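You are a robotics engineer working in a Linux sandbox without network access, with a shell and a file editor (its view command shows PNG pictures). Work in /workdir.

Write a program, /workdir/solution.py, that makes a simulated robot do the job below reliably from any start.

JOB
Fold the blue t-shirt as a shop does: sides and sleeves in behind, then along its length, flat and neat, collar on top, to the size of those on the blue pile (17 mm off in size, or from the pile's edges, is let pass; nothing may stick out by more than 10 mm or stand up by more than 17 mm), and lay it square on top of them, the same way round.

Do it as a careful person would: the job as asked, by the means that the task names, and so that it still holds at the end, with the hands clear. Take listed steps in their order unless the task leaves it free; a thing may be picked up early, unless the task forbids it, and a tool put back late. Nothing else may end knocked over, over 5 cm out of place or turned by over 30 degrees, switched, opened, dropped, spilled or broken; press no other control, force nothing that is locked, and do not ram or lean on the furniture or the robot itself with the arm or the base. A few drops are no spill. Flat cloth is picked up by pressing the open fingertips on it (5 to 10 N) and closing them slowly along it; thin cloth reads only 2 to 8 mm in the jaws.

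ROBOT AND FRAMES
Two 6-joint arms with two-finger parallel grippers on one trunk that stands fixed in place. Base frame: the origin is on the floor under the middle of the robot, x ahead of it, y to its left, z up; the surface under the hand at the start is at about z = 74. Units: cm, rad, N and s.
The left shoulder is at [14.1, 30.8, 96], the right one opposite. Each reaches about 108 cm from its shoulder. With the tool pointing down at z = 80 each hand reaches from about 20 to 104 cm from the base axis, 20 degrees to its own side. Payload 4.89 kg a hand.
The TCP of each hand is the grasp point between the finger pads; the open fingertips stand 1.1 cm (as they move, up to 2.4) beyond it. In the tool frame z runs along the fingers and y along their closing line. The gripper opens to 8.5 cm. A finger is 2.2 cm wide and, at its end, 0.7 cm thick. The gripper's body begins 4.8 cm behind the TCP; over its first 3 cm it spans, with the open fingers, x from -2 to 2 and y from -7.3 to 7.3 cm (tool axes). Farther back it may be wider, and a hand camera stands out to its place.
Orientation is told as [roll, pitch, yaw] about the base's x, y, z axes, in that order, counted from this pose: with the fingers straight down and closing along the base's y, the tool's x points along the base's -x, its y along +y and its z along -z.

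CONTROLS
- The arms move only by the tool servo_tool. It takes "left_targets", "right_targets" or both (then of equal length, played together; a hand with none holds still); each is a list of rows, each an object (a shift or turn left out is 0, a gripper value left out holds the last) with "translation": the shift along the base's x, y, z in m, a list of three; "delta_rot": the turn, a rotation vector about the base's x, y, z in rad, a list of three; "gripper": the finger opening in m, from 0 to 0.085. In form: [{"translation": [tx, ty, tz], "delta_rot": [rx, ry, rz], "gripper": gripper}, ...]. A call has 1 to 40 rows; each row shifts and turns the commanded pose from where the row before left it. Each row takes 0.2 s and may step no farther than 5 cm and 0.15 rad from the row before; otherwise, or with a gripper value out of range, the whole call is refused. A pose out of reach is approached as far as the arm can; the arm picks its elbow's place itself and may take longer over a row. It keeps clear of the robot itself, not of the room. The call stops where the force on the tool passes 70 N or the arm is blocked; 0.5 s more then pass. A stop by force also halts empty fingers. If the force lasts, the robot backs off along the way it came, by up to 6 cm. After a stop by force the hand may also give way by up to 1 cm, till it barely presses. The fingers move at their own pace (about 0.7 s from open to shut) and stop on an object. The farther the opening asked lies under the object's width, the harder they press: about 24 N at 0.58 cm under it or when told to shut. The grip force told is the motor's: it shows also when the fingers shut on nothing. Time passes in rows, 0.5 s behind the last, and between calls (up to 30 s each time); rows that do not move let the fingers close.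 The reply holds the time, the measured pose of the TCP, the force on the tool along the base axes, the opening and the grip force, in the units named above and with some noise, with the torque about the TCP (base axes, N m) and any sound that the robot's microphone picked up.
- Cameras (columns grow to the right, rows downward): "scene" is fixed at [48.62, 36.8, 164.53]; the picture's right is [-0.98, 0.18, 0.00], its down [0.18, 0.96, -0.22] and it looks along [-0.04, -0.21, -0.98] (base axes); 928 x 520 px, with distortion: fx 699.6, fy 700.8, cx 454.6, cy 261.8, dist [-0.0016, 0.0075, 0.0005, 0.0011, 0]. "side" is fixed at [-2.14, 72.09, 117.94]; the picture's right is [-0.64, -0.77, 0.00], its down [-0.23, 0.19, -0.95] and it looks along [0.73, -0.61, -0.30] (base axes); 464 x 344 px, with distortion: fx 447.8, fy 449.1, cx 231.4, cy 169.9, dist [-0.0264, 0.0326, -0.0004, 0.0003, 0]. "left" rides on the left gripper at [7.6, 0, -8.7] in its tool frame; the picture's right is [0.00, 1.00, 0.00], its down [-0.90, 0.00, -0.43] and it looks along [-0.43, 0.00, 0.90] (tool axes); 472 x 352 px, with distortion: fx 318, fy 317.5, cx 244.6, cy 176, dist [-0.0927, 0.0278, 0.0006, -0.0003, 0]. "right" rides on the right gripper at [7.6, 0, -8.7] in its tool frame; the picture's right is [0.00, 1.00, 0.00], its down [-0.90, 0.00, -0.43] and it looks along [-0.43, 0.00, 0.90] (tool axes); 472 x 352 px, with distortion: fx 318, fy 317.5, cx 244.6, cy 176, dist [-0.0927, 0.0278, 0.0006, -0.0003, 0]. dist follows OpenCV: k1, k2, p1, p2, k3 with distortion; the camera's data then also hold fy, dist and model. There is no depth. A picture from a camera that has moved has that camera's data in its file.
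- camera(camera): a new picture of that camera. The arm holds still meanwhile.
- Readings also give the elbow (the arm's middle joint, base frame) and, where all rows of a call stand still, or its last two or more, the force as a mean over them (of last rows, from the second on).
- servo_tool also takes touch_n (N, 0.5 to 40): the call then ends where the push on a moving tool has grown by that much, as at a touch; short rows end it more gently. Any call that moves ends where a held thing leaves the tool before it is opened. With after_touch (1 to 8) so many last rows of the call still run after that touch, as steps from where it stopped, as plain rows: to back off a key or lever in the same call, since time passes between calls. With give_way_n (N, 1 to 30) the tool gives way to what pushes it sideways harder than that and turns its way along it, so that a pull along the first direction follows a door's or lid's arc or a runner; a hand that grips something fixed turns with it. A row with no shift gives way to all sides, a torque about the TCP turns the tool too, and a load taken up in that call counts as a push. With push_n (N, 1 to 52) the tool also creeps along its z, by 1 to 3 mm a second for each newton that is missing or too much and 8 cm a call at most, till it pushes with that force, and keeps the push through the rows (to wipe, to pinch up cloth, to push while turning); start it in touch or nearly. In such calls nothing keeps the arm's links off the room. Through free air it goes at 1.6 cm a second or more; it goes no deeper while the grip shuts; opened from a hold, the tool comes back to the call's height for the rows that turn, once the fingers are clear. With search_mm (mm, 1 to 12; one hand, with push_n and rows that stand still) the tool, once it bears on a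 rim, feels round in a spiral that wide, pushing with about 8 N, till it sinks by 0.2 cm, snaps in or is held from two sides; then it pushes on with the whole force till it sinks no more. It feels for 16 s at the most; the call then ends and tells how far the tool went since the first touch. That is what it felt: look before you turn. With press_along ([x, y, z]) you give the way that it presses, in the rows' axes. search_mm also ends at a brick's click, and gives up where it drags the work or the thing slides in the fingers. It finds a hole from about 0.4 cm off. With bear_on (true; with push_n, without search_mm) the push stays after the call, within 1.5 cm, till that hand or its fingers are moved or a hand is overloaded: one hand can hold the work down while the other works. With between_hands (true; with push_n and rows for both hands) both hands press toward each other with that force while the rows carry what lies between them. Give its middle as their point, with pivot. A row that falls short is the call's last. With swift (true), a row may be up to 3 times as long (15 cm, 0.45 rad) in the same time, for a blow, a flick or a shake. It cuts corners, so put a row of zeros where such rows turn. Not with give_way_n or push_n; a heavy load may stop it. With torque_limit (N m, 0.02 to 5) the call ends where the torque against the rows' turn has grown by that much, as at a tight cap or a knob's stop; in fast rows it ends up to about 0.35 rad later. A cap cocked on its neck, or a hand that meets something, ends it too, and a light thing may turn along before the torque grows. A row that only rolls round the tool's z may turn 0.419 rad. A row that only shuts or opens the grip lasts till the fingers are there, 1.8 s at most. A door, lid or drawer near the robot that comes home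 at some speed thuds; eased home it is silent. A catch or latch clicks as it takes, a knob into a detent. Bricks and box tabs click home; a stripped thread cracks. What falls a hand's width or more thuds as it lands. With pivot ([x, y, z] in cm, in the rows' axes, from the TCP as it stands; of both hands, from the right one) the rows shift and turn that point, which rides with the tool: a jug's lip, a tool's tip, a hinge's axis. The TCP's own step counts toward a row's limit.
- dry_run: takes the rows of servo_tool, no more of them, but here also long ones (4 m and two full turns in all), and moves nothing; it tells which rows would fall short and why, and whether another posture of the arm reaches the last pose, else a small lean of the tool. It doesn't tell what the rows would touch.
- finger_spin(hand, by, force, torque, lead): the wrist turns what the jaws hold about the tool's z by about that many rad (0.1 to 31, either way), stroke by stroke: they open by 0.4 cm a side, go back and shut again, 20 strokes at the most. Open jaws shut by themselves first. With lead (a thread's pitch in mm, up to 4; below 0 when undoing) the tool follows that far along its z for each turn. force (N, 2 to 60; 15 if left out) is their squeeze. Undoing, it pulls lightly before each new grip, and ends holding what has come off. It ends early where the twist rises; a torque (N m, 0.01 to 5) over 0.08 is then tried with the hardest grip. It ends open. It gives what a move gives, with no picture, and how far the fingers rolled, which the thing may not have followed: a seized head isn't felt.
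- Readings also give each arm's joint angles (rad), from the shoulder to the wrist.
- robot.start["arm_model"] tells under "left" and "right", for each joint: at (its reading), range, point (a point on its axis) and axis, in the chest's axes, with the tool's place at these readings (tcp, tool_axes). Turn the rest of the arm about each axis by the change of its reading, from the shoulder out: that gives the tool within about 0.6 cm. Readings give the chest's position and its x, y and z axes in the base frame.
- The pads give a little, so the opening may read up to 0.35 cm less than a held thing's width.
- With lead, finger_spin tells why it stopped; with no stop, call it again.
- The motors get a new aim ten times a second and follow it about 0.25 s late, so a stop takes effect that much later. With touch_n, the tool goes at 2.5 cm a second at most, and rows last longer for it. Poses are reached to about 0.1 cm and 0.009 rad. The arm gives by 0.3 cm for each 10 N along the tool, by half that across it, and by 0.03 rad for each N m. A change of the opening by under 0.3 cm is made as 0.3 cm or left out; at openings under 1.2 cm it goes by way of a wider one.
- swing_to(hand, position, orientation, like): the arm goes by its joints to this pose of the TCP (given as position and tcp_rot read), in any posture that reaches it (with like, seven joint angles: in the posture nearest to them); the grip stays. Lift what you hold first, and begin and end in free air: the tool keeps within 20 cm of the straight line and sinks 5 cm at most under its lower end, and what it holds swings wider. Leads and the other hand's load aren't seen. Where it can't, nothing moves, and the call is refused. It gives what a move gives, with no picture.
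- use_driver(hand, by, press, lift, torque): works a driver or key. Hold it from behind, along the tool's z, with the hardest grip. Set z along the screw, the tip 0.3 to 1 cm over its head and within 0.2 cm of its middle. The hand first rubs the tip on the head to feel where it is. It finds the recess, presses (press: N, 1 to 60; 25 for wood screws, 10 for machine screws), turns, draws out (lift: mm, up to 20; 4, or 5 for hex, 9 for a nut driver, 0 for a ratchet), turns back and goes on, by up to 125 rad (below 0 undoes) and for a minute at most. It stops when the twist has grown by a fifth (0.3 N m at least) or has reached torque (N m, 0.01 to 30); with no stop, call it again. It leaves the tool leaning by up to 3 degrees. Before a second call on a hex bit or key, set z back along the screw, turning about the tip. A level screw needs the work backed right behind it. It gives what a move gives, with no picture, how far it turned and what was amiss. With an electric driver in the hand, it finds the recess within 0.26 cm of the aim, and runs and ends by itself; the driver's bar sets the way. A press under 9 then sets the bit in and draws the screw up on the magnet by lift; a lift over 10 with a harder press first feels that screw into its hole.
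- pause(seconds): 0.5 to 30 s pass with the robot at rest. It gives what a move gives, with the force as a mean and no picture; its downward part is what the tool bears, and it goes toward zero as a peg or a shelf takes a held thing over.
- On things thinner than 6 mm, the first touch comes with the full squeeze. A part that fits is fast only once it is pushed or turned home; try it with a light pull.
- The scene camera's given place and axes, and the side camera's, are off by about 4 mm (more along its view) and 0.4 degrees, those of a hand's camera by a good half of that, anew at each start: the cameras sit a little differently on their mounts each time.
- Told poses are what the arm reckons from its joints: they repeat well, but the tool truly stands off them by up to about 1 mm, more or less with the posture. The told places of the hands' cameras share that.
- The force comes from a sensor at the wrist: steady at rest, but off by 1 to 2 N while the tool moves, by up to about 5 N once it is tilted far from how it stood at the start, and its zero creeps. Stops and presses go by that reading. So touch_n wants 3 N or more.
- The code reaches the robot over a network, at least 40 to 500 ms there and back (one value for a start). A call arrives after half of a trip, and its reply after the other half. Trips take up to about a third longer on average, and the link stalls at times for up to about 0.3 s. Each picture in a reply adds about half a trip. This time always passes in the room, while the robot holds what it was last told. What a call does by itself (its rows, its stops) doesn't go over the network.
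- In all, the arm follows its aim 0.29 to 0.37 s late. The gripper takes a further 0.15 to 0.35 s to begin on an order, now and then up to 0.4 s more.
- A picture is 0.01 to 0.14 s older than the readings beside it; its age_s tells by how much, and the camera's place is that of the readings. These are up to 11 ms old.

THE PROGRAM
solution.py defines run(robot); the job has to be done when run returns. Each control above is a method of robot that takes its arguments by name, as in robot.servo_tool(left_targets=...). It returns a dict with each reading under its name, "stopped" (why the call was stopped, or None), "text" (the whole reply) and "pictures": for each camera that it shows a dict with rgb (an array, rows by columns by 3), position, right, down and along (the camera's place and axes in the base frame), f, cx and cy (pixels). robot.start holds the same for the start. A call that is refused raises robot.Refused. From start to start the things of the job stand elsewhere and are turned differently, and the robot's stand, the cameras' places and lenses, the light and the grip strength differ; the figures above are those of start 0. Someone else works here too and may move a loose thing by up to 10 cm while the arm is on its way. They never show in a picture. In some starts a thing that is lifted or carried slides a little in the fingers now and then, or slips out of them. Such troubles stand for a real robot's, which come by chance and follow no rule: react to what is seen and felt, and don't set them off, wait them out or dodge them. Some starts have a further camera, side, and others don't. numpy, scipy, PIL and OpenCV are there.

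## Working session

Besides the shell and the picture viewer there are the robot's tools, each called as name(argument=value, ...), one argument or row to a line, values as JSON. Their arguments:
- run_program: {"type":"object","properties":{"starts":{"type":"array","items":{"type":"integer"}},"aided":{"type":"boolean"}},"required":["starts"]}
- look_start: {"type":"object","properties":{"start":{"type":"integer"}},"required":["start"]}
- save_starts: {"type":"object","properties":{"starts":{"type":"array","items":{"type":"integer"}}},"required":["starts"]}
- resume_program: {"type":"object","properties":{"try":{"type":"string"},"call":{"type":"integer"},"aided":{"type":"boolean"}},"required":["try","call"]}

Start 0 reads:
time: 0.0
left_position: [42.24, 51.73, 101.56]
left_tcp_rot: [0.0, 0.0, 0.0]
left_contact_force: [0.0, 0.0, 0.0]
left_torque: [0.0, 0.0, 0.0]
left_opening: 8.51
left_grasp_force: 0.1
left_joint angles: [-0.628, -0.302, 0.0, 2.152, 1.85, 1.571, -0.627]
left_elbow: [-3.8, 34.01, 136.6]
right_position: [55.87, 4.5, 102.42]
right_tcp_rot: [0.0, -0.002, 0.0]
right_contact_force: [0.0, 0.0, 0.0]
right_torque: [0.0, 0.0, 0.0]
right_opening: 8.51
right_grasp_force: 0.1
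right_joint angles: [0.553, 0.447, 0.0, 1.321, 1.77, 1.573, 0.552]
right_elbow: [21.28, -31.71, 134.28]
chest position: [0.0, -0.0, 96.01]
chest axes: [[1.0, 0.0, 0.0], [0.0, 1.0, 0.0], [0.0, 0.0, 1.0]]
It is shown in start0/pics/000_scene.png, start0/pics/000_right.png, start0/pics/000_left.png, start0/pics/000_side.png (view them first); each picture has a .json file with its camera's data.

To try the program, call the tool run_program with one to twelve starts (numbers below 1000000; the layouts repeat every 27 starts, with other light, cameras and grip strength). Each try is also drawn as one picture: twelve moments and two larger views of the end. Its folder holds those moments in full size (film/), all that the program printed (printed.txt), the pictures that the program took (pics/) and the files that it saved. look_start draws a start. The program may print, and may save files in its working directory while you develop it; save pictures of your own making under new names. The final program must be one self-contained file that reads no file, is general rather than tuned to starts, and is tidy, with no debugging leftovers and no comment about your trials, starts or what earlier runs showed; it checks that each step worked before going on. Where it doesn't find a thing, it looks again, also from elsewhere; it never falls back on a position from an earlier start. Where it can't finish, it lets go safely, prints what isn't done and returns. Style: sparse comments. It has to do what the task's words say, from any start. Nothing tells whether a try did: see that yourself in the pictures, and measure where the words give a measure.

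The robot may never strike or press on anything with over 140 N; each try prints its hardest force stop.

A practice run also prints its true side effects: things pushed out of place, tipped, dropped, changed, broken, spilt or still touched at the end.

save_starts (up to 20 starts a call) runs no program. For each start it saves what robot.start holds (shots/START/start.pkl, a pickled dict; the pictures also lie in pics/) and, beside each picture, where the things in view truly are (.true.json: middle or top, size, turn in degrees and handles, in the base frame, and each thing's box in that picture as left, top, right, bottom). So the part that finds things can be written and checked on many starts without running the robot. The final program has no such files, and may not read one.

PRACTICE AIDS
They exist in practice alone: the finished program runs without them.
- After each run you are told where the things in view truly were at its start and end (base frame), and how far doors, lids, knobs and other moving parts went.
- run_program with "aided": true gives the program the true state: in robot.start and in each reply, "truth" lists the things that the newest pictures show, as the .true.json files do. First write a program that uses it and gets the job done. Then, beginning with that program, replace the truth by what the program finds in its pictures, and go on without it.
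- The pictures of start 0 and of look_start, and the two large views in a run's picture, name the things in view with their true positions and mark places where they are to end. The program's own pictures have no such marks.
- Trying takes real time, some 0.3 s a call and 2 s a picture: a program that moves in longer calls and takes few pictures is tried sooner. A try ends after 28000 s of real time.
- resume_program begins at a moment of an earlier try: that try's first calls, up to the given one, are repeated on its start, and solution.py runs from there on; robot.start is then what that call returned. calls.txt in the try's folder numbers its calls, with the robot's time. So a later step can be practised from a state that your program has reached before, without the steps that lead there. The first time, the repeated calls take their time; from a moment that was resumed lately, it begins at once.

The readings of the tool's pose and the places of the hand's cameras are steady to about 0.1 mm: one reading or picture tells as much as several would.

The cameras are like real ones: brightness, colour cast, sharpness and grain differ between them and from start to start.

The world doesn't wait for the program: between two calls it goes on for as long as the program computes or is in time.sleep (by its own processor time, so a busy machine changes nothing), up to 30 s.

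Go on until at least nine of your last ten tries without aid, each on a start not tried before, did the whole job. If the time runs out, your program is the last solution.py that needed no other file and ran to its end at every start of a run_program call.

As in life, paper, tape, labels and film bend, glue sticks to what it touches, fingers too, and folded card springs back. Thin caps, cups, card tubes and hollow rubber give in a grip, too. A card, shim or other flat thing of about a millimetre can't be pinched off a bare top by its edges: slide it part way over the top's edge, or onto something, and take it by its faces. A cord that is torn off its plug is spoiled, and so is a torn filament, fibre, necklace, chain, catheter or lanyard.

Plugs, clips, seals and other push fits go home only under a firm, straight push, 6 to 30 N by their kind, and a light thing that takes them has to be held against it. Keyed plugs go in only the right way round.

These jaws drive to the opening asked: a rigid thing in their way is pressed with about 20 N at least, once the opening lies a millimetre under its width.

```bash
cd /workdir; ls -laR . | head -50; cat start0/pics/*.json; nproc; free -g; python3 -V
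```

```text
.:
total 16
drwxr-xr-x  4 agent agent 4096 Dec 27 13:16 .
drwxr-xr-x 22 root  root  4096 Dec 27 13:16 ..
drwxr-xr-x  2 agent agent 4096 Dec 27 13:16 pics
drwxr-xr-x  3 agent agent 4096 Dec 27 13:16 start0

./pics:
total 8
drwxr-xr-x 2 agent agent 4096 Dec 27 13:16 .
drwxr-xr-x 4 agent agent 4096 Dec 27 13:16 ..

./start0:
total 12
drwxr-xr-x 3 agent agent 4096 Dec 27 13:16 .
drwxr-xr-x 4 agent agent 4096 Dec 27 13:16 ..
drwxr-xr-x 2 agent agent 4096 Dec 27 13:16 pics

./start0/pics:
total 1252
drwxr-xr-x 2 agent agent   4096 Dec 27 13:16 .
drwxr-xr-x 3 agent agent   4096 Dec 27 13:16 ..
-rw-r--r-- 1 agent agent    270 Jan  1  1970 000_left.json
-rw-r--r-- 1 agent agent 196435 Jan  1  1970 000_left.png
-rw-r--r-- 1 agent agent    271 Jan  1  1970 000_right.json
-rw-r--r-- 1 agent agent 190487 Jan  1  1970 000_right.png
-rw-r--r-- 1 agent agent    271 Jan  1  1970 000_scene.json
-rw-r--r-- 1 agent agent 654746 Jan  1  1970 000_scene.png
-rw-r--r-- 1 agent agent    275 Jan  1  1970 000_side.json
-rw-r--r-- 1 agent agent 211178 Jan  1  1970 000_side.png
{"position": [34.71, 51.66, 110.27], "right": [-0.0009, 1.0, 0.0015], "down": [0.9024, 0.0002, 0.431], "along": [0.431, 0.0018, -0.9024], "f": 318.0, "cx": 244.6, "cy": 176.0, "fy": 317.5, "dist": [-0.0927, 0.0278, 0.0006, -0.0003, 0], "model": "radial", "age_s": 0.101}{"position": [48.28, 4.45, 111.14], "right": [-0.0008, 1.0, 0.002], "down": [0.9015, -0.0002, 0.4328], "along": [0.4328, 0.0022, -0.9015], "f": 318.0, "cx": 244.6, "cy": 176.0, "fy": 317.5, "dist": [-0.0927, 0.0278, 0.0006, -0.0003, 0], "model": "radial", "age_s": 0.099}{"position": [48.62, 36.8, 164.53], "right": [-0.9833, 0.1821, 0.0], "down": [0.1778, 0.96, -0.2163], "along": [-0.0394, -0.2126, -0.9763], "f": 699.6, "cx": 454.6, "cy": 261.8, "fy":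 700.8, "dist": [-0.0016, 0.0075, 0.0005, 0.0011, 0], "model": "radial", "age_s": 0.113}{"position": [-2.14, 72.09, 117.94], "right": [-0.6441, -0.765, 0.0], "down": [-0.2314, 0.1948, -0.9532], "along": [0.7291, -0.6139, -0.3025], "f": 447.8, "cx": 231.4, "cy": 169.9, "fy": 449.1, "dist": [-0.0264, 0.0326, -0.0004, 0.0003, 0], "model": "radial", "age_s": 0.116}2
               total        used        free      shared  buff/cache   available
Mem:               3           0           3           0           0           3
Swap:              0           0           0
Python 3.13.15
```

View /workdir/start0/pics/000_scene.png

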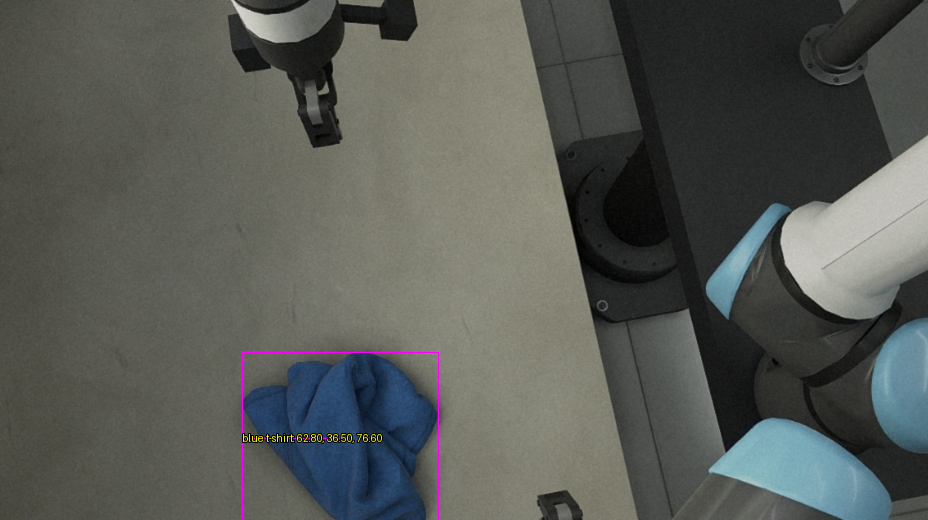

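View /workdir/start0/pics/000_side.png

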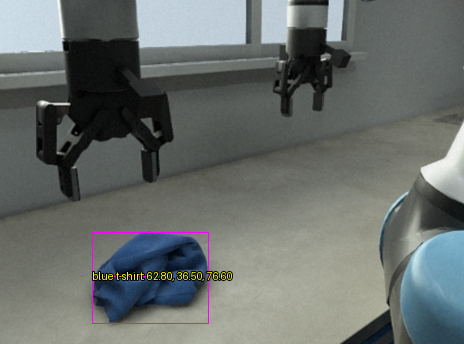

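View /workdir/start0/pics/000_left.png

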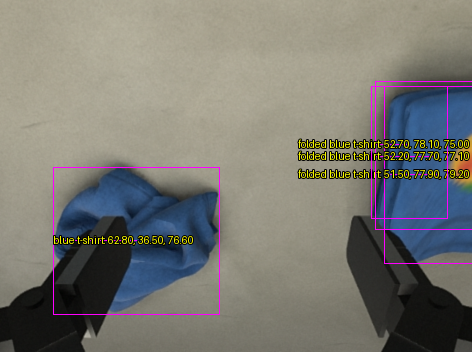

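View /workdir/start0/pics/000_right.png

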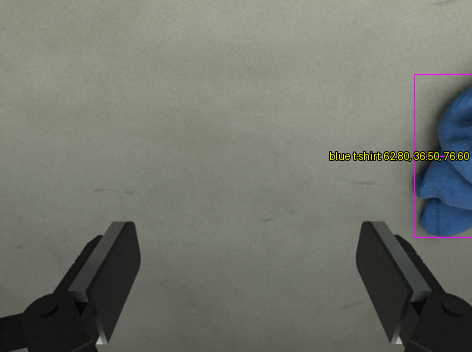

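save_starts(
  starts=[0,1,2,3,4,5,6,7,8,9,10,11,12,13,14,15,16,17,18,19],
)

```text
shots/0: start.pkl, pics/000_scene.true.json, pics/000_right.true.json, pics/000_left.true.json, pics/000_side.true.json
shots/1: start.pkl, pics/000_scene.true.json, pics/000_right.true.json, pics/000_left.true.json, pics/000_side.true.json
shots/2: start.pkl, pics/000_scene.true.json, pics/000_right.true.json, pics/000_left.true.json, pics/000_side.true.json
shots/3: start.pkl, pics/000_scene.true.json, pics/000_right.true.json, pics/000_left.true.json, pics/000_side.true.json
shots/4: start.pkl, pics/000_scene.true.json, pics/000_right.true.json, pics/000_left.true.json, pics/000_side.true.json
shots/5: start.pkl, pics/000_scene.true.json, pics/000_right.true.json, pics/000_left.true.json, pics/000_side.true.json
shots/6: start.pkl, pics/000_scene.true.json, pics/000_right.true.json, pics/000_left.true.json, pics/000_side.true.json
shots/7: start.pkl, pics/000_scene.true.json, pics/000_right.true.json, pics/000_left.true.json, pics/000_side.true.json
shots/8: start.pkl, pics/000_scene.true.json, pics/000_right.true.json, pics/000_left.true.json, pics/000_side.true.json
shots/9: start.pkl, pics/000_scene.true.json, pics/000_right.true.json, pics/000_left.true.json, pics/000_side.true.json
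shots/10: start.pkl, pics/000_scene.true.json, pics/000_right.true.json, pics/000_left.true.json, pics/000_side.true.json
shots/11: start.pkl, pics/000_scene.true.json, pics/000_right.true.json, pics/000_left.true.json, pics/000_side.true.json
shots/12: start.pkl, pics/000_scene.true.json, pics/000_right.true.json, pics/000_left.true.json, pics/000_side.true.json
shots/13: start.pkl, pics/000_scene.true.json, pics/000_right.true.json, pics/000_left.true.json, pics/000_side.true.json
shots/14: start.pkl, pics/000_scene.true.json, pics/000_right.true.json, pics/000_left.true.json, pics/000_side.true.json
shots/15: start.pkl, pics/000_scene.true.json, pics/000_right.true.json, pics/000_left.true.json, pics/000_side.true.json
shots/16: start.pkl, pics/000_scene.true.json, pics/000_right.true.json, pics/000_left.true.json, pics/000_side.true.json
shots/17: start.pkl, pics/000_scene.true.json, pics/000_right.true.json, pics/000_left.true.json, pics/000_side.true.json
shots/18: start.pkl, pics/000_scene.true.json, pics/000_right.true.json, pics/000_left.true.json, pics/000_side.true.json
shots/19: start.pkl, pics/000_scene.true.json, pics/000_right.true.json, pics/000_left.true.json, pics/000_side.true.json
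```

look_start(
  start=1,
)

```text
time: 0.0
left_position: [50.58, 57.33, 99.88]
left_tcp_rot: [-0.002, 0.0, 0.0]
left_contact_force: [0.0, 0.0, 0.0]
left_torque: [0.0, 0.0, 0.0]
left_opening: 8.53
left_grasp_force: 0.1
left_joint angles: [-0.62, -0.028, 0.0, 1.976, 1.946, 1.571, -0.62]
left_elbow: [5.4, 40.71, 138.5]
right_position: [56.03, 1.3, 101.36]
right_tcp_rot: [0.0, -0.001, 0.0]
right_contact_force: [0.0, 0.0, 0.0]
right_torque: [0.0, 0.0, 0.0]
right_opening: 8.53
right_grasp_force: 0.1
right_joint angles: [0.51, 0.405, 0.0, 1.41, 1.817, 1.571, 0.51]
right_elbow: [20.29, -33.2, 135.07]
chest position: [-0.01, -0.01, 96.01]
chest axes: [[1.0, 0.0, 0.0], [0.0, 1.0, 0.0], [0.0, 0.0, 1.0]]
pictures: runs/002_start1/pics/000_scene.png, runs/002_start1/pics/000_right.png, runs/002_start1/pics/000_left.png, runs/002_start1/pics/000_side.png
```

save_starts(
  starts=[20,21,22,23,24,25,26,27,28,29,30],
)

```text
shots/20: start.pkl, pics/000_scene.true.json, pics/000_right.true.json, pics/000_left.true.json, pics/000_side.true.json
shots/21: start.pkl, pics/000_scene.true.json, pics/000_right.true.json, pics/000_left.true.json, pics/000_side.true.json
shots/22: start.pkl, pics/000_scene.true.json, pics/000_right.true.json, pics/000_left.true.json, pics/000_side.true.json
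shots/23: start.pkl, pics/000_scene.true.json, pics/000_right.true.json, pics/000_left.true.json, pics/000_side.true.json
shots/24: start.pkl, pics/000_scene.true.json, pics/000_right.true.json, pics/000_left.true.json, pics/000_side.true.json
shots/25: start.pkl, pics/000_scene.true.json, pics/000_right.true.json, pics/000_left.true.json, pics/000_side.true.json
shots/26: start.pkl, pics/000_scene.true.json, pics/000_right.true.json, pics/000_left.true.json, pics/000_side.true.json
shots/27: start.pkl, pics/000_scene.true.json, pics/000_right.true.json, pics/000_left.true.json, pics/000_side.true.json
shots/28: start.pkl, pics/000_scene.true.json, pics/000_right.true.json, pics/000_left.true.json, pics/000_side.true.json
shots/29: start.pkl, pics/000_scene.true.json, pics/000_right.true.json, pics/000_left.true.json, pics/000_side.true.json
shots/30: start.pkl, pics/000_scene.true.json, pics/000_right.true.json, pics/000_left.true.json, pics/000_side.true.json
```

```bash
cd /workdir; for f in shots/0/pics/*.true.json; do echo $f; cat $f; echo; done; python3 -c "
import pickle
d=pickle.load(open('shots/0/start.pkl','rb'))
for k,v in d.items():
    if k=='pictures':
        for c,p in v.items(): print(c,{a:(b if a!='rgb' else b.shape) for a,b in p.items()})
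    else: print(k,v)
"; pip list 2>/dev/null; which gcc g++ cc clang
```

```text
shots/0/pics/000_left.true.json
{"time_s": 0.0, "things": [{"name": "blue t-shirt", "centre": [62.8, 36.5, 76.6], "corners": [[51.1, 36.4, 74.5], [59.2, 27.1, 77.1], [75.1, 30.8, 74.8], [62.6, 48.0, 74.8]], "top_z": 81.3, "own_corners": [[64.7, 36.4, 74.1], [59.7, 40.8, 74.1], [56.5, 43.6, 74.5], [71.4, 31.5, 74.1]], "lies_open": 0.24, "neck": [59.2, 47.4, 74.1], "box": [53, 167, 219, 314]}, {"name": "folded blue t-shirt", "centre": [51.5, 77.9, 79.2], "size": [18.9, 22.9, 2.1], "yaw": -85.0, "tilt": 0, "foot_top_z": [78.2, 80.2], "box": [384, 86, 494, 263]}, {"name": "folded blue t-shirt", "centre": [52.2, 77.7, 77.1], "size": [18.9, 22.9, 2.1], "yaw": -84.0, "tilt": 0, "foot_top_z": [75.8, 78.3], "box": [375, 81, 494, 229]}, {"name": "folded blue t-shirt", "centre": [52.7, 78.1, 75.0], "size": [18.9, 22.9, 2.1], "yaw": -86.0, "tilt": 0, "foot_top_z": [73.8, 76.2], "box": [371, 86, 447, 218]}]}
shots/0/pics/000_right.true.json
{"time_s": 0.0, "things": [{"name": "blue t-shirt", "centre": [62.8, 36.5, 76.6], "corners": [[51.1, 36.4, 74.5], [59.2, 27.1, 77.1], [75.1, 30.8, 74.8], [62.6, 48.0, 74.8]], "top_z": 81.3, "own_corners": [[64.7, 36.4, 74.1], [59.7, 40.8, 74.1], [56.5, 43.6, 74.5], [71.4, 31.5, 74.1]], "lies_open": 0.24, "neck": [59.2, 47.4, 74.1], "box": [414, 74, 494, 237]}, {"name": "folded blue t-shirt", "centre": [51.5, 77.9, 79.2], "size": [18.9, 22.9, 2.1], "yaw": -85.0, "tilt": 0, "foot_top_z": [78.2, 80.2]}, {"name": "folded blue t-shirt", "centre": [52.2, 77.7, 77.1], "size": [18.9, 22.9, 2.1], "yaw": -84.0, "tilt": 0, "foot_top_z": [75.8, 78.3]}, {"name": "folded blue t-shirt", "centre": [52.7, 78.1, 75.0], "size": [18.9, 22.9, 2.1], "yaw": -86.0, "tilt": 0, "foot_top_z":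 [73.8, 76.2]}]}
shots/0/pics/000_scene.true.json
{"time_s": 0.0, "things": [{"name": "blue t-shirt", "centre": [62.8, 36.5, 76.6], "corners": [[51.1, 36.4, 74.5], [59.2, 27.1, 77.1], [75.1, 30.8, 74.8], [62.6, 48.0, 74.8]], "top_z": 81.3, "own_corners": [[64.7, 36.4, 74.1], [59.7, 40.8, 74.1], [56.5, 43.6, 74.5], [71.4, 31.5, 74.1]], "lies_open": 0.24, "neck": [59.2, 47.4, 74.1], "box": [242, 352, 438, 527]}, {"name": "folded blue t-shirt", "centre": [51.5, 77.9, 79.2], "size": [18.9, 22.9, 2.1], "yaw": -85.0, "tilt": 0, "foot_top_z": [78.2, 80.2]}, {"name": "folded blue t-shirt", "centre": [52.2, 77.7, 77.1], "size": [18.9, 22.9, 2.1], "yaw": -84.0, "tilt": 0, "foot_top_z": [75.8, 78.3]}, {"name": "folded blue t-shirt", "centre": [52.7, 78.1, 75.0], "size": [18.9, 22.9, 2.1], "yaw": -86.0, "tilt": 0, "foot_top_z": [73.8, 76.2]}]}
shots/0/pics/000_side.true.json
{"time_s": 0.0, "things": [{"name": "blue t-shirt", "centre": [62.8, 36.5, 76.6], "corners": [[51.1, 36.4, 74.5], [59.2, 27.1, 77.1], [75.1, 30.8, 74.8], [62.6, 48.0, 74.8]], "top_z": 81.3, "own_corners": [[64.7, 36.4, 74.1], [59.7, 40.8, 74.1], [56.5, 43.6, 74.5], [71.4, 31.5, 74.1]], "lies_open": 0.24, "neck": [59.2, 47.4, 74.1], "box": [92, 232, 208, 323]}, {"name": "folded blue t-shirt", "centre": [51.5, 77.9, 79.2], "size": [18.9, 22.9, 2.1], "yaw": -85.0, "tilt": 0, "foot_top_z": [78.2, 80.2]}, {"name": "folded blue t-shirt", "centre": [52.2, 77.7, 77.1], "size": [18.9, 22.9, 2.1], "yaw": -84.0, "tilt": 0, "foot_top_z": [75.8, 78.3]}, {"name": "folded blue t-shirt", "centre": [52.7, 78.1, 75.0], "size": [18.9, 22.9, 2.1], "yaw": -86.0, "tilt": 0, "foot_top_z": [73.8, 76.2]}]}
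stopped None
text time: 0.0
left_position: [42.24, 51.73, 101.56]
left_tcp_rot: [0.0, 0.0, 0.0]
left_contact_force: [0.0, 0.0, 0.0]
left_torque: [0.0, 0.0, 0.0]
left_opening: 8.51
left_grasp_force: 0.1
left_joint angles: [-0.628, -0.302, 0.0, 2.152, 1.85, 1.571, -0.627]
left_elbow: [-3.8, 34.01, 136.6]
right_position: [55.87, 4.5, 102.42]
right_tcp_rot: [0.0, -0.002, 0.0]
right_contact_force: [0.0, 0.0, 0.0]
right_torque: [0.0, 0.0, 0.0]
right_opening: 8.51
right_grasp_force: 0.1
right_joint angles: [0.553, 0.447, 0.0, 1.321, 1.77, 1.573, 0.552]
right_elbow: [21.28, -31.71, 134.28]
chest position: [0.0, -0.0, 96.01]
chest axes: [[1.0, 0.0, 0.0], [0.0, 1.0, 0.0], [0.0, 0.0, 1.0]]
time 0.0
left_position [42.24, 51.73, 101.56]
left_tcp_rot [0.0, 0.0, 0.0]
left_contact_force [0.0, 0.0, 0.0]
left_torque [0.0, 0.0, 0.0]
left_opening 8.51
left_grasp_force 0.1
left_joint angles [-0.628, -0.302, 0.0, 2.152, 1.85, 1.571, -0.627]
left_elbow [-3.8, 34.01, 136.6]
right_position [55.87, 4.5, 102.42]
right_tcp_rot [0.0, -0.002, 0.0]
right_contact_force [0.0, 0.0, 0.0]
right_torque [0.0, 0.0, 0.0]
right_opening 8.51
right_grasp_force 0.1
right_joint angles [0.553, 0.447, 0.0, 1.321, 1.77, 1.573, 0.552]
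right_elbow [21.28, -31.71, 134.28]
chest position [0.0, -0.0, 96.01]
chest axes [[1.0, 0.0, 0.0], [0.0, 1.0, 0.0], [0.0, 0.0, 1.0]]
scene {'position': array([ 48.62,  36.8 , 164.53]), 'right': array([-0.9833,  0.1821,  0.    ]), 'down': array([ 0.1778,  0.96  , -0.2163]), 'along': array([-0.0394, -0.2126, -0.9763]), 'f': 699.6, 'cx': 454.6, 'cy': 261.8, 'fy': 700.8, 'dist': array([-0.0016,  0.0075,  0.0005,  0.0011,  0.    ]), 'model': 'radial', 'age_s': 0.113, 'rgb': (520, 928, 3)}
right {'position': array([ 48.28,   4.45, 111.14]), 'right': array([-8.e-04,  1.e+00,  2.e-03]), 'down': array([ 9.015e-01, -2.000e-04,  4.328e-01]), 'along': array([ 0.4328,  0.0022, -0.9015]), 'f': 318.0, 'cx': 244.6, 'cy': 176.0, 'fy': 317.5, 'dist': array([-0.0927,  0.0278,  0.0006, -0.0003,  0.    ]), 'model': 'radial', 'age_s': 0.099, 'rgb': (352, 472, 3)}
left {'position': array([ 34.71,  51.66, 110.27]), 'right': array([-9.0e-04,  1.0e+00,  1.5e-03]), 'down': array([9.024e-01, 2.000e-04, 4.310e-01]), 'along': array([ 0.431 ,  0.0018, -0.9024]), 'f': 318.0, 'cx': 244.6, 'cy': 176.0, 'fy': 317.5, 'dist': array([-0.0927,  0.0278,  0.0006, -0.0003,  0.    ]), 'model': 'radial', 'age_s': 0.101, 'rgb': (352, 472, 3)}
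side {'position': array([ -2.14,  72.09, 117.94]), 'right': array([-0.6441, -0.765 ,  0.    ]), 'down': array([-0.2314,  0.1948, -0.9532]), 'along': array([ 0.7291, -0.6139, -0.3025]), 'f': 447.8, 'cx': 231.4, 'cy': 169.9, 'fy': 449.1, 'dist': array([-0.0264,  0.0326, -0.0004,  0.0003,  0.    ]), 'model': 'radial', 'age_s': 0.116, 'rgb': (344, 464, 3)}
arm_model {'left': {'at': [-0.62745, -0.30159, 0.0, 2.15164, 1.8497, 1.5708, -0.62675], 'range': [[-2.96706, 2.96706], [-1.65806, 1.95477], [0.0, 0.0], [0.03491, 2.86234], [-1.15192, 4.76475], [-2.96706, 2.96706], [-3.05433, 3.05433]], 'point': [[6.0, 42.0, 0.0], [14.1, 30.83, 0.0], [14.1, 30.83, 0.0], [-3.81, 34.02, 40.58], [26.7, 56.15, 29.78], [34.15, 45.86, 29.78], [42.25, 51.73, 19.78]], 'axis': [[0.0, 0.0, -1.0], [-0.5871, 0.8095, 0.0], [0.0, 0.0, 0.0], [-0.5871, 0.8095, 0.0], [0.5871, -0.8095, 0.0], [0.8095, 0.5871, -0.0003], [0.0002, 0.0002, 1.0]], 'slides': [False, False, False, False, False, False, False], 'tcp': [42.24, 51.73, 5.57], 'tool_axes': [[-1.0, -0.0007, 0.0002], [-0.0007, 1.0, -0.0002], [-0.0002, -0.0002, -1.0]]}, 'right': {'at': [0.55292, 0.4475, 0.0, 1.32104, 1.77011, 1.57202, 0.5524], 'range': [[-2.96706, 2.96706], [-1.65806, 1.95477], [0.0, 0.0], [0.03491, 2.86234], [-1.15192, 4.76475], [-2.96706, 2.96706], [-3.05433, 3.05433]], 'point': [[6.0, -42.0, 0.0], [-1.25, -30.26, 0.0], [-1.25, -30.26, 0.0], [21.29, -31.75, 38.31], [54.0, -11.56, 30.61], [47.33, -0.76, 30.61], [55.86, 4.49, 20.62]], 'axis': [[0.0, 0.0, 1.0], [-0.5251, 0.851, 0.0], [0.0, 0.0, 0.0], [-0.5251, 0.851, 0.0], [0.5251, -0.851, 0.0], [-0.851, -0.5251, -0.0014], [0.0018, -0.0002, -1.0]], 'slides': [False, False, False, False, False, False, False], 'tcp': [55.88, 4.49, 6.42], 'tool_axes': [[-1.0, -0.0005, -0.0018], [-0.0005, 1.0, -0.0002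], [0.0018, -0.0002, -1.0]]}}which: no gcc in (/usr/local/sbin:/usr/local/bin:/usr/sbin:/usr/bin:/sbin:/bin)
which: no g++ in (/usr/local/sbin:/usr/local/bin:/usr/sbin:/usr/bin:/sbin:/bin)
which: no cc in (/usr/local/sbin:/usr/local/bin:/usr/sbin:/usr/bin:/sbin:/bin)
which: no clang in (/usr/local/sbin:/usr/local/bin:/usr/sbin:/usr/bin:/sbin:/bin)
```

```bash
cd /workdir; python3 -c "
import importlib.metadata as m
for d in m.distributions(): print(d.metadata['Name'],d.version)
"
mkdir -p tmp; cat > tmp/overview.py <<'E'
import pickle,json,glob,cv2,numpy as np
ims=[];sides=[]
for s in range(31):
    d=pickle.load(open(f'shots/{s}/start.pkl','rb'))
    T={}
    for f in glob.glob(f'shots/{s}/pics/*.true.json'):
        for t in json.load(open(f))['things']:
            T[(t['name'],tuple(t['centre']))]=t
    print(s,list(d['pictures']),d['left_position'],d['right_position'],'scene',d['pictures']['scene']['position'],d['pictures']['scene']['along'],d['pictures']['scene']['f'],d['pictures']['scene']['rgb'].shape,d['pictures']['left']['rgb'].shape,d['pictures']['left']['f'])
    for k,t in T.items(): print('    ',t['name'],t['centre'],t.get('size'),t.get('yaw'),t.get('lies_open'))
    im=d['pictures']['scene']['rgb'][:,:,::-1]
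    im=cv2.resize(im,(464,260));cv2.putText(im,str(s),(5,25),0,1,(0,255,255),2);ims.append(im)
ims+= [ims[0]*0]
cv2.imwrite('tmp/o1.png',np.vstack([np.hstack(ims[i*4:i*4+4]) for i in range(4)]))
cv2.imwrite('tmp/o2.png',np.vstack([np.hstack(ims[i*4:i*4+4]) for i in range(4,8)]))
E
python3 tmp/overview.py
```

```text
opencv-python-headless 4.12.0.88
PyOpenGL 3.1.10
scipy 1.16.1
pillow 12.3.0
fsspec 2024.12.0
numpy 2.3.5
absl-py 2.2.2
glfw 2.10.0
mujoco 3.10.0
etils 1.12.0
typing_extensions 4.15.0
importlib_resources 6.4.4
zipp 3.21.0
0 ['scene', 'right', 'left', 'side'] [42.24, 51.73, 101.56] [55.87, 4.5, 102.42] scene [ 48.62  36.8  164.53] [-0.0394 -0.2126 -0.9763] 699.6 (520, 928, 3) (352, 472, 3) 318.0
     blue t-shirt [62.8, 36.5, 76.6] None None 0.24
     folded blue t-shirt [51.5, 77.9, 79.2] [18.9, 22.9, 2.1] -85.0 None
     folded blue t-shirt [52.2, 77.7, 77.1] [18.9, 22.9, 2.1] -84.0 None
     folded blue t-shirt [52.7, 78.1, 75.0] [18.9, 22.9, 2.1] -86.0 None
1 ['scene', 'right', 'left', 'side'] [50.58, 57.33, 99.88] [56.03, 1.3, 101.36] scene [ 81.21  45.14 162.05] [-0.3482 -0.1779 -0.9204] 699.6 (520, 928, 3) (352, 472, 3) 318.0
     blue t-shirt [69.2, 39.2, 76.6] None None 0.24
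     folded blue t-shirt [73.0, 68.3, 79.2] [18.9, 22.9, 2.1] -91.0 None
     folded blue t-shirt [73.6, 67.6, 77.1] [18.9, 22.9, 2.1] -89.0 None
     folded blue t-shirt [73.9, 68.0, 75.0] [18.9, 22.9, 2.1] -92.0 None
2 ['scene', 'right', 'left', 'side'] [66.0, 20.6, 105.88] [65.22, -35.52, 102.21] scene [ 60.47   1.18 168.56] [ 0.1161 -0.1699 -0.9786] 699.6 (520, 928, 3) (352, 472, 3) 318.0
     blue t-shirt [81.1, -6.3, 76.6] None None 0.24
     folded blue t-shirt [90.9, 39.9, 79.2] [18.9, 22.9, 2.1] -84.0 None
     folded blue t-shirt [91.5, 39.8, 77.1] [18.9, 22.9, 2.1] -82.0 None
     folded blue t-shirt [92.0, 40.3, 75.0] [18.9, 22.9, 2.1] -85.0 None
3 ['scene', 'right', 'left', 'side'] [39.63, 51.1, 108.21] [55.94, 3.67, 106.23] scene [ 21.47  34.37 165.52] [ 0.3611 -0.2387 -0.9015] 699.6 (520, 928, 3) (352, 472, 3) 318.0
     blue t-shirt [54.9, 31.4, 76.6] None None 0.24
     folded blue t-shirt [57.2, 65.9, 79.2] [18.9, 22.9, 2.1] -116.0 None
     folded blue t-shirt [57.0, 65.5, 77.1] [18.9, 22.9, 2.1] -114.0 None
     folded blue t-shirt [57.7, 65.9, 75.0] [18.9, 22.9, 2.1] -117.0 None
4 ['scene', 'right', 'left', 'side'] [52.76, 38.48, 103.59] [58.83, -17.01, 103.64] scene [ 50.63  19.32 168.28] [ 0.1032 -0.2854 -0.9528] 699.6 (520, 928, 3) (352, 472, 3) 318.0
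     blue t-shirt [63.6, 10.2, 76.6] None None 0.24
     folded blue t-shirt [68.2, 47.5, 79.2] [18.9, 22.9, 2.1] -92.0 None
     folded blue t-shirt [68.5, 46.8, 77.1] [18.9, 22.9, 2.1] -91.0 None
     folded blue t-shirt [69.1, 47.2, 75.0] [18.9, 22.9, 2.1] -93.0 None
5 ['scene', 'right', 'left', 'side'] [34.98, 50.94, 101.29] [47.16, 4.85, 99.64] scene [ 64.87   4.93 161.01] [-0.2756  0.4237 -0.8629] 699.6 (520, 928, 3) (352, 472, 3) 318.0
     blue t-shirt [62.6, 40.3, 76.6] None None 0.24
6 ['scene', 'right', 'left', 'side'] [53.41, 17.06, 103.65] [55.09, -24.68, 108.95] scene [ 44.55  -1.05 164.98] [ 0.0684  0.0044 -0.9976] 699.6 (520, 928, 3) (352, 472, 3) 318.0
     blue t-shirt [62.9, -6.8, 76.6] None None 0.24
     folded blue t-shirt [59.5, 34.8, 79.2] [18.9, 22.9, 2.1] -108.0 None
     folded blue t-shirt [59.5, 33.8, 77.1] [18.9, 22.9, 2.1] -107.0 None
     folded blue t-shirt [60.2, 34.4, 75.0] [18.9, 22.9, 2.1] -110.0 None
7 ['scene', 'right', 'left', 'side'] [47.85, 60.59, 100.03] [46.89, 7.15, 105.58] scene [ 67.98  32.53 165.43] [-0.2545 -0.0859 -0.9633] 699.6 (520, 928, 3) (352, 472, 3) 318.0
     blue t-shirt [62.0, 38.8, 76.6] None None 0.24
     folded blue t-shirt [53.6, 84.5, 79.2] [18.9, 22.9, 2.1] -72.0 None
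     folded blue t-shirt [54.2, 84.0, 77.1] [18.9, 22.9, 2.1] -71.0 None
     folded blue t-shirt [54.6, 84.9, 75.0] [18.9, 22.9, 2.1] -74.0 None
8 ['scene', 'right', 'left', 'side'] [36.0, 50.82, 106.03] [55.9, 3.88, 99.71] scene [ 68.28  10.55 163.13] [-0.3444  0.3966 -0.8509] 699.6 (520, 928, 3) (352, 472, 3) 318.0
     blue t-shirt [59.6, 47.4, 76.6] None None 0.24
     folded blue t-shirt [49.3, 78.3, 79.2] [18.9, 22.9, 2.1] -90.0 None
     folded blue t-shirt [49.9, 77.7, 77.1] [18.9, 22.9, 2.1] -89.0 None
     folded blue t-shirt [50.3, 78.1, 75.0] [18.9, 22.9, 2.1] -92.0 None
9 ['scene', 'right', 'left', 'side'] [40.83, 62.44, 109.92] [55.54, 7.66, 102.66] scene [ 21.7   15.11 165.73] [ 0.3114  0.2289 -0.9223] 699.6 (520, 928, 3) (352, 472, 3) 318.0
     blue t-shirt [41.5, 42.3, 76.6] None None 0.24
     folded blue t-shirt [48.0, 84.3, 79.2] [18.9, 22.9, 2.1] -94.0 None
     folded blue t-shirt [48.3, 83.4, 77.1] [18.9, 22.9, 2.1] -93.0 None
     folded blue t-shirt [48.8, 83.7, 75.0] [18.9, 22.9, 2.1] -96.0 None
10 ['scene', 'right', 'left', 'side'] [40.98, 62.02, 105.96] [47.01, 6.16, 106.87] scene [ 38.88  40.81 169.11] [ 0.1791 -0.2442 -0.953 ] 699.6 (520, 928, 3) (352, 472, 3) 318.0
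     blue t-shirt [55.8, 33.8, 76.6] None None 0.24
     folded blue t-shirt [63.0, 74.4, 79.2] [18.9, 22.9, 2.1] -89.0 None
     folded blue t-shirt [63.6, 73.8, 77.1] [18.9, 22.9, 2.1] -88.0 None
     folded blue t-shirt [63.9, 74.3, 75.0] [18.9, 22.9, 2.1] -91.0 None
11 ['scene', 'right', 'left', 'side'] [41.05, 49.97, 105.15] [46.96, 6.52, 99.71] scene [ 66.14  19.04 162.24] [-0.3072  0.1236 -0.9436] 699.6 (520, 928, 3) (352, 472, 3) 318.0
     blue t-shirt [53.5, 35.7, 76.6] None None 0.24
     folded blue t-shirt [52.2, 73.4, 79.2] [18.9, 22.9, 2.1] -105.0 None
     folded blue t-shirt [52.2, 72.2, 77.1] [18.9, 22.9, 2.1] -104.0 None
     folded blue t-shirt [52.9, 72.8, 75.0] [18.9, 22.9, 2.1] -106.0 None
12 ['scene', 'right', 'left', 'side'] [53.45, 58.37, 104.88] [56.08, 0.32, 100.63] scene [ 23.19   6.43 165.72] [ 0.3546  0.2368 -0.9045] 684.8 (520, 928, 3) (352, 472, 3) 318.0
     blue t-shirt [53.9, 32.3, 76.6] None None 0.24
     folded blue t-shirt [58.5, 65.7, 79.2] [18.9, 22.9, 2.1] -112.0 None
     folded blue t-shirt [58.5, 65.0, 77.1] [18.9, 22.9, 2.1] -111.0 None
     folded blue t-shirt [59.2, 65.6, 75.0] [18.9, 22.9, 2.1] -113.0 None
13 ['scene', 'right', 'left', 'side'] [61.6, 22.16, 104.42] [59.2, -35.93, 100.95] scene [ 81.88   0.98 167.24] [-0.2551 -0.0711 -0.9643] 699.6 (520, 928, 3) (352, 472, 3) 318.0
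     blue t-shirt [77.5, -1.6, 76.6] None None 0.24
     folded blue t-shirt [71.7, 32.9, 79.2] [18.9, 22.9, 2.1] -111.0 None
     folded blue t-shirt [71.6, 32.1, 77.1] [18.9, 22.9, 2.1] -110.0 None
     folded blue t-shirt [72.3, 32.7, 75.0] [18.9, 22.9, 2.1] -112.0 None
14 ['scene', 'right', 'left', 'side'] [51.08, 55.14, 109.27] [38.49, 5.0, 109.24] scene [ 25.73  18.41 168.89] [ 0.2251  0.2516 -0.9413] 671.8 (520, 928, 3) (352, 472, 3) 318.0
     blue t-shirt [50.1, 33.4, 76.6] None None 0.24
     folded blue t-shirt [52.3, 75.3, 79.2] [18.9, 22.9, 2.1] -64.0 None
     folded blue t-shirt [52.9, 74.4, 77.1] [18.9, 22.9, 2.1] -63.0 None
     folded blue t-shirt [53.1, 75.2, 75.0] [18.9, 22.9, 2.1] -66.0 None
15 ['scene', 'right', 'left', 'side'] [47.19, -4.79, 110.55] [52.67, -56.06, 101.01] scene [ 29.14 -17.4  168.31] [ 0.2146 -0.0947 -0.9721] 663.6 (520, 928, 3) (352, 472, 3) 318.0
     blue t-shirt [49.5, -19.5, 76.6] None None 0.24
     folded blue t-shirt [42.2, 21.7, 79.2] [18.9, 22.9, 2.1] -96.0 None
     folded blue t-shirt [42.4, 20.6, 77.1] [18.9, 22.9, 2.1] -95.0 None
     folded blue t-shirt [43.0, 21.0, 75.0] [18.9, 22.9, 2.1] -97.0 None
16 ['scene', 'right', 'left', 'side'] [39.9, 50.91, 105.83] [56.03, 1.66, 108.73] scene [ 31.2   40.88 169.7 ] [ 0.1067 -0.3646 -0.925 ] 699.6 (520, 928, 3) (352, 472, 3) 318.0
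     blue t-shirt [52.4, 33.1, 76.6] None None 0.24
     folded blue t-shirt [44.2, 68.0, 79.2] [18.9, 22.9, 2.1] -67.0 None
     folded blue t-shirt [44.9, 67.1, 77.1] [18.9, 22.9, 2.1] -66.0 None
17 ['scene', 'right', 'left', 'side'] [54.78, 11.93, 109.54] [62.65, -30.46, 105.62] scene [ 69.34   1.13 162.55] [-0.1734 -0.1928 -0.9658] 699.6 (520, 928, 3) (352, 472, 3) 318.0
     blue t-shirt [62.7, -6.5, 76.6] None None 0.24
     folded blue t-shirt [58.0, 36.3, 79.2] [18.9, 22.9, 2.1] -84.0 None
     folded blue t-shirt [58.7, 36.2, 77.1] [18.9, 22.9, 2.1] -83.0 None
     folded blue t-shirt [59.2, 36.7, 75.0] [18.9, 22.9, 2.1] -86.0 None
18 ['scene', 'right', 'left', 'side'] [46.05, 64.43, 103.15] [55.9, 3.87, 103.81] scene [ 36.62  17.45 167.82] [ 0.2866  0.0228 -0.9578] 699.6 (520, 928, 3) (352, 472, 3) 318.0
     blue t-shirt [70.9, 36.4, 76.6] None None 0.24
     folded blue t-shirt [58.6, 72.9, 79.2] [18.9, 22.9, 2.1] -99.0 None
     folded blue t-shirt [58.8, 71.6, 77.1] [18.9, 22.9, 2.1] -98.0 None
     folded blue t-shirt [59.4, 72.0, 75.0] [18.9, 22.9, 2.1] -101.0 None
19 ['scene', 'right', 'left', 'side'] [51.96, 54.23, 104.76] [47.32, 3.26, 110.22] scene [ 66.39  26.9  168.12] [-0.1824 -0.14   -0.9732] 699.6 (520, 928, 3) (352, 472, 3) 318.0
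     blue t-shirt [67.2, 25.0, 76.6] None None 0.24
     folded blue t-shirt [52.7, 60.4, 79.2] [18.9, 22.9, 2.1] -89.0 None
     folded blue t-shirt [53.4, 59.9, 77.1] [18.9, 22.9, 2.1] -88.0 None
     folded blue t-shirt [53.7, 60.3, 75.0] [18.9, 22.9, 2.1] -90.0 None
20 ['scene', 'right', 'left', 'side'] [41.3, 57.58, 104.29] [46.81, 7.69, 105.66] scene [ 73.9   34.59 164.22] [-0.3244 -0.0244 -0.9456] 699.6 (520, 928, 3) (352, 472, 3) 318.0
     blue t-shirt [64.2, 33.9, 76.6] None None 0.24
     folded blue t-shirt [49.4, 80.9, 79.2] [18.9, 22.9, 2.1] -94.0 None
     folded blue t-shirt [49.8, 80.0, 77.1] [18.9, 22.9, 2.1] -92.0 None
     folded blue t-shirt [50.3, 80.4, 75.0] [18.9, 22.9, 2.1] -95.0 None
21 ['scene', 'right', 'left', 'side'] [58.89, 22.49, 104.01] [54.49, -13.24, 107.98] scene [ 35.58  -5.26 162.45] [ 0.197   0.0957 -0.9757] 673.7 (520, 928, 3) (352, 472, 3) 318.0
     blue t-shirt [58.4, -2.3, 76.6] None None 0.24
     folded blue t-shirt [64.2, 38.0, 79.2] [18.9, 22.9, 2.1] -69.0 None
     folded blue t-shirt [64.8, 37.2, 77.1] [18.9, 22.9, 2.1] -67.0 None
     folded blue t-shirt [65.1, 38.1, 75.0] [18.9, 22.9, 2.1] -70.0 None
22 ['scene', 'right', 'left', 'side'] [44.49, 46.94, 103.28] [47.0, 6.33, 101.66] scene [ 63.73  25.51 159.23] [-0.2662  0.0783 -0.9607] 699.6 (520, 928, 3) (352, 472, 3) 318.0
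     blue t-shirt [59.8, 32.3, 76.6] None None 0.24
     folded blue t-shirt [65.0, 59.9, 79.2] [18.9, 22.9, 2.1] -110.0 None
     folded blue t-shirt [65.0, 59.0, 77.1] [18.9, 22.9, 2.1] -109.0 None
     folded blue t-shirt [65.7, 59.6, 75.0] [18.9, 22.9, 2.1] -112.0 None
23 ['scene', 'right', 'left', 'side'] [49.53, 41.63, 109.12] [55.83, -4.96, 108.53] scene [ 49.59  25.65 166.47] [ 0.1505 -0.2133 -0.9653] 699.6 (520, 928, 3) (352, 472, 3) 318.0
     blue t-shirt [66.1, 26.0, 76.6] None None 0.24
     folded blue t-shirt [63.5, 55.6, 79.2] [18.9, 22.9, 2.1] -61.0 None
     folded blue t-shirt [64.1, 54.7, 77.1] [18.9, 22.9, 2.1] -60.0 None
     folded blue t-shirt [64.3, 55.5, 75.0] [18.9, 22.9, 2.1] -62.0 None
24 ['scene', 'right', 'left', 'side'] [47.02, 55.48, 105.35] [47.26, 4.0, 100.86] scene [ 70.58  25.19 164.34] [-0.2746  0.0557 -0.9599] 699.6 (520, 928, 3) (352, 472, 3) 318.0
     blue t-shirt [63.7, 25.6, 76.6] None None 0.24
     folded blue t-shirt [66.3, 74.0, 79.2] [18.9, 22.9, 2.1] -92.0 None
     folded blue t-shirt [66.6, 73.2, 77.1] [18.9, 22.9, 2.1] -91.0 None
     folded blue t-shirt [67.2, 73.6, 75.0] [18.9, 22.9, 2.1] -94.0 None
25 ['scene', 'right', 'left', 'side'] [37.2, 52.87, 109.0] [47.25, 3.87, 110.49] scene [ 55.08  40.01 166.82] [-0.1957 -0.0202 -0.9805] 699.6 (520, 928, 3) (352, 472, 3) 318.0
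     blue t-shirt [54.5, 33.0, 76.6] None None 0.24
     folded blue t-shirt [49.4, 72.5, 79.2] [18.9, 22.9, 2.1] -116.0 None
     folded blue t-shirt [49.2, 72.1, 77.1] [18.9, 22.9, 2.1] -115.0 None
     folded blue t-shirt [50.0, 72.4, 75.0] [18.9, 22.9, 2.1] -118.0 None
26 ['scene', 'right', 'left', 'side'] [53.95, 27.22, 106.76] [55.37, -21.75, 109.97] scene [ 34.82 -11.78 162.94] [ 0.3847  0.0104 -0.923 ] 699.6 (520, 928, 3) (352, 472, 3) 318.0
     blue t-shirt [71.1, 2.8, 76.6] None None 0.24
     folded blue t-shirt [71.5, 43.0, 79.2] [18.9, 22.9, 2.1] -97.0 None
     folded blue t-shirt [71.8, 41.7, 77.1] [18.9, 22.9, 2.1] -96.0 None
     folded blue t-shirt [72.4, 42.1, 75.0] [18.9, 22.9, 2.1] -99.0 None
27 ['scene', 'right', 'left', 'side'] [42.77, 59.61, 106.86] [47.31, 2.28, 110.54] scene [ 78.77  29.1  165.74] [-0.4014  0.0055 -0.9159] 699.6 (520, 928, 3) (352, 472, 3) 318.0
     blue t-shirt [62.8, 36.5, 76.6] None None 0.24
     folded blue t-shirt [51.5, 77.9, 79.2] [18.9, 22.9, 2.1] -85.0 None
     folded blue t-shirt [52.2, 77.7, 77.1] [18.9, 22.9, 2.1] -84.0 None
     folded blue t-shirt [52.7, 78.1, 75.0] [18.9, 22.9, 2.1] -86.0 None
28 ['scene', 'right', 'left', 'side'] [37.78, 49.93, 101.76] [38.49, 4.52, 109.99] scene [ 76.57  22.61 166.62] [-0.3372  0.013  -0.9413] 699.6 (520, 928, 3) (352, 472, 3) 318.0
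     blue t-shirt [69.2, 39.2, 76.6] None None 0.24
29 ['scene', 'right', 'left', 'side'] [71.05, 33.18, 103.03] [57.2, -24.04, 104.98] scene [ 82.46  -1.19 169.87] [-0.1855  0.0476 -0.9815] 699.6 (520, 928, 3) (352, 472, 3) 318.0
     blue t-shirt [81.1, -6.3, 76.6] None None 0.24
     folded blue t-shirt [90.9, 39.9, 79.2] [18.9, 22.9, 2.1] -84.0 None
     folded blue t-shirt [91.5, 39.8, 77.1] [18.9, 22.9, 2.1] -82.0 None
     folded blue t-shirt [92.0, 40.3, 75.0] [18.9, 22.9, 2.1] -85.0 None
30 ['scene', 'right', 'left', 'side'] [42.17, 57.25, 107.35] [46.58, 8.92, 104.68] scene [ 64.42  23.88 162.2 ] [-0.31    0.127  -0.9422] 699.6 (520, 928, 3) (352, 472, 3) 318.0
     blue t-shirt [54.9, 31.4, 76.6] None None 0.24
     folded blue t-shirt [57.1, 66.0, 79.2] [18.9, 22.9, 2.1] -115.0 None
     folded blue t-shirt [57.0, 65.5, 77.1] [18.9, 22.9, 2.1] -114.0 None
     folded blue t-shirt [57.7, 65.9, 75.0] [18.9, 22.9, 2.1] -117.0 None
```

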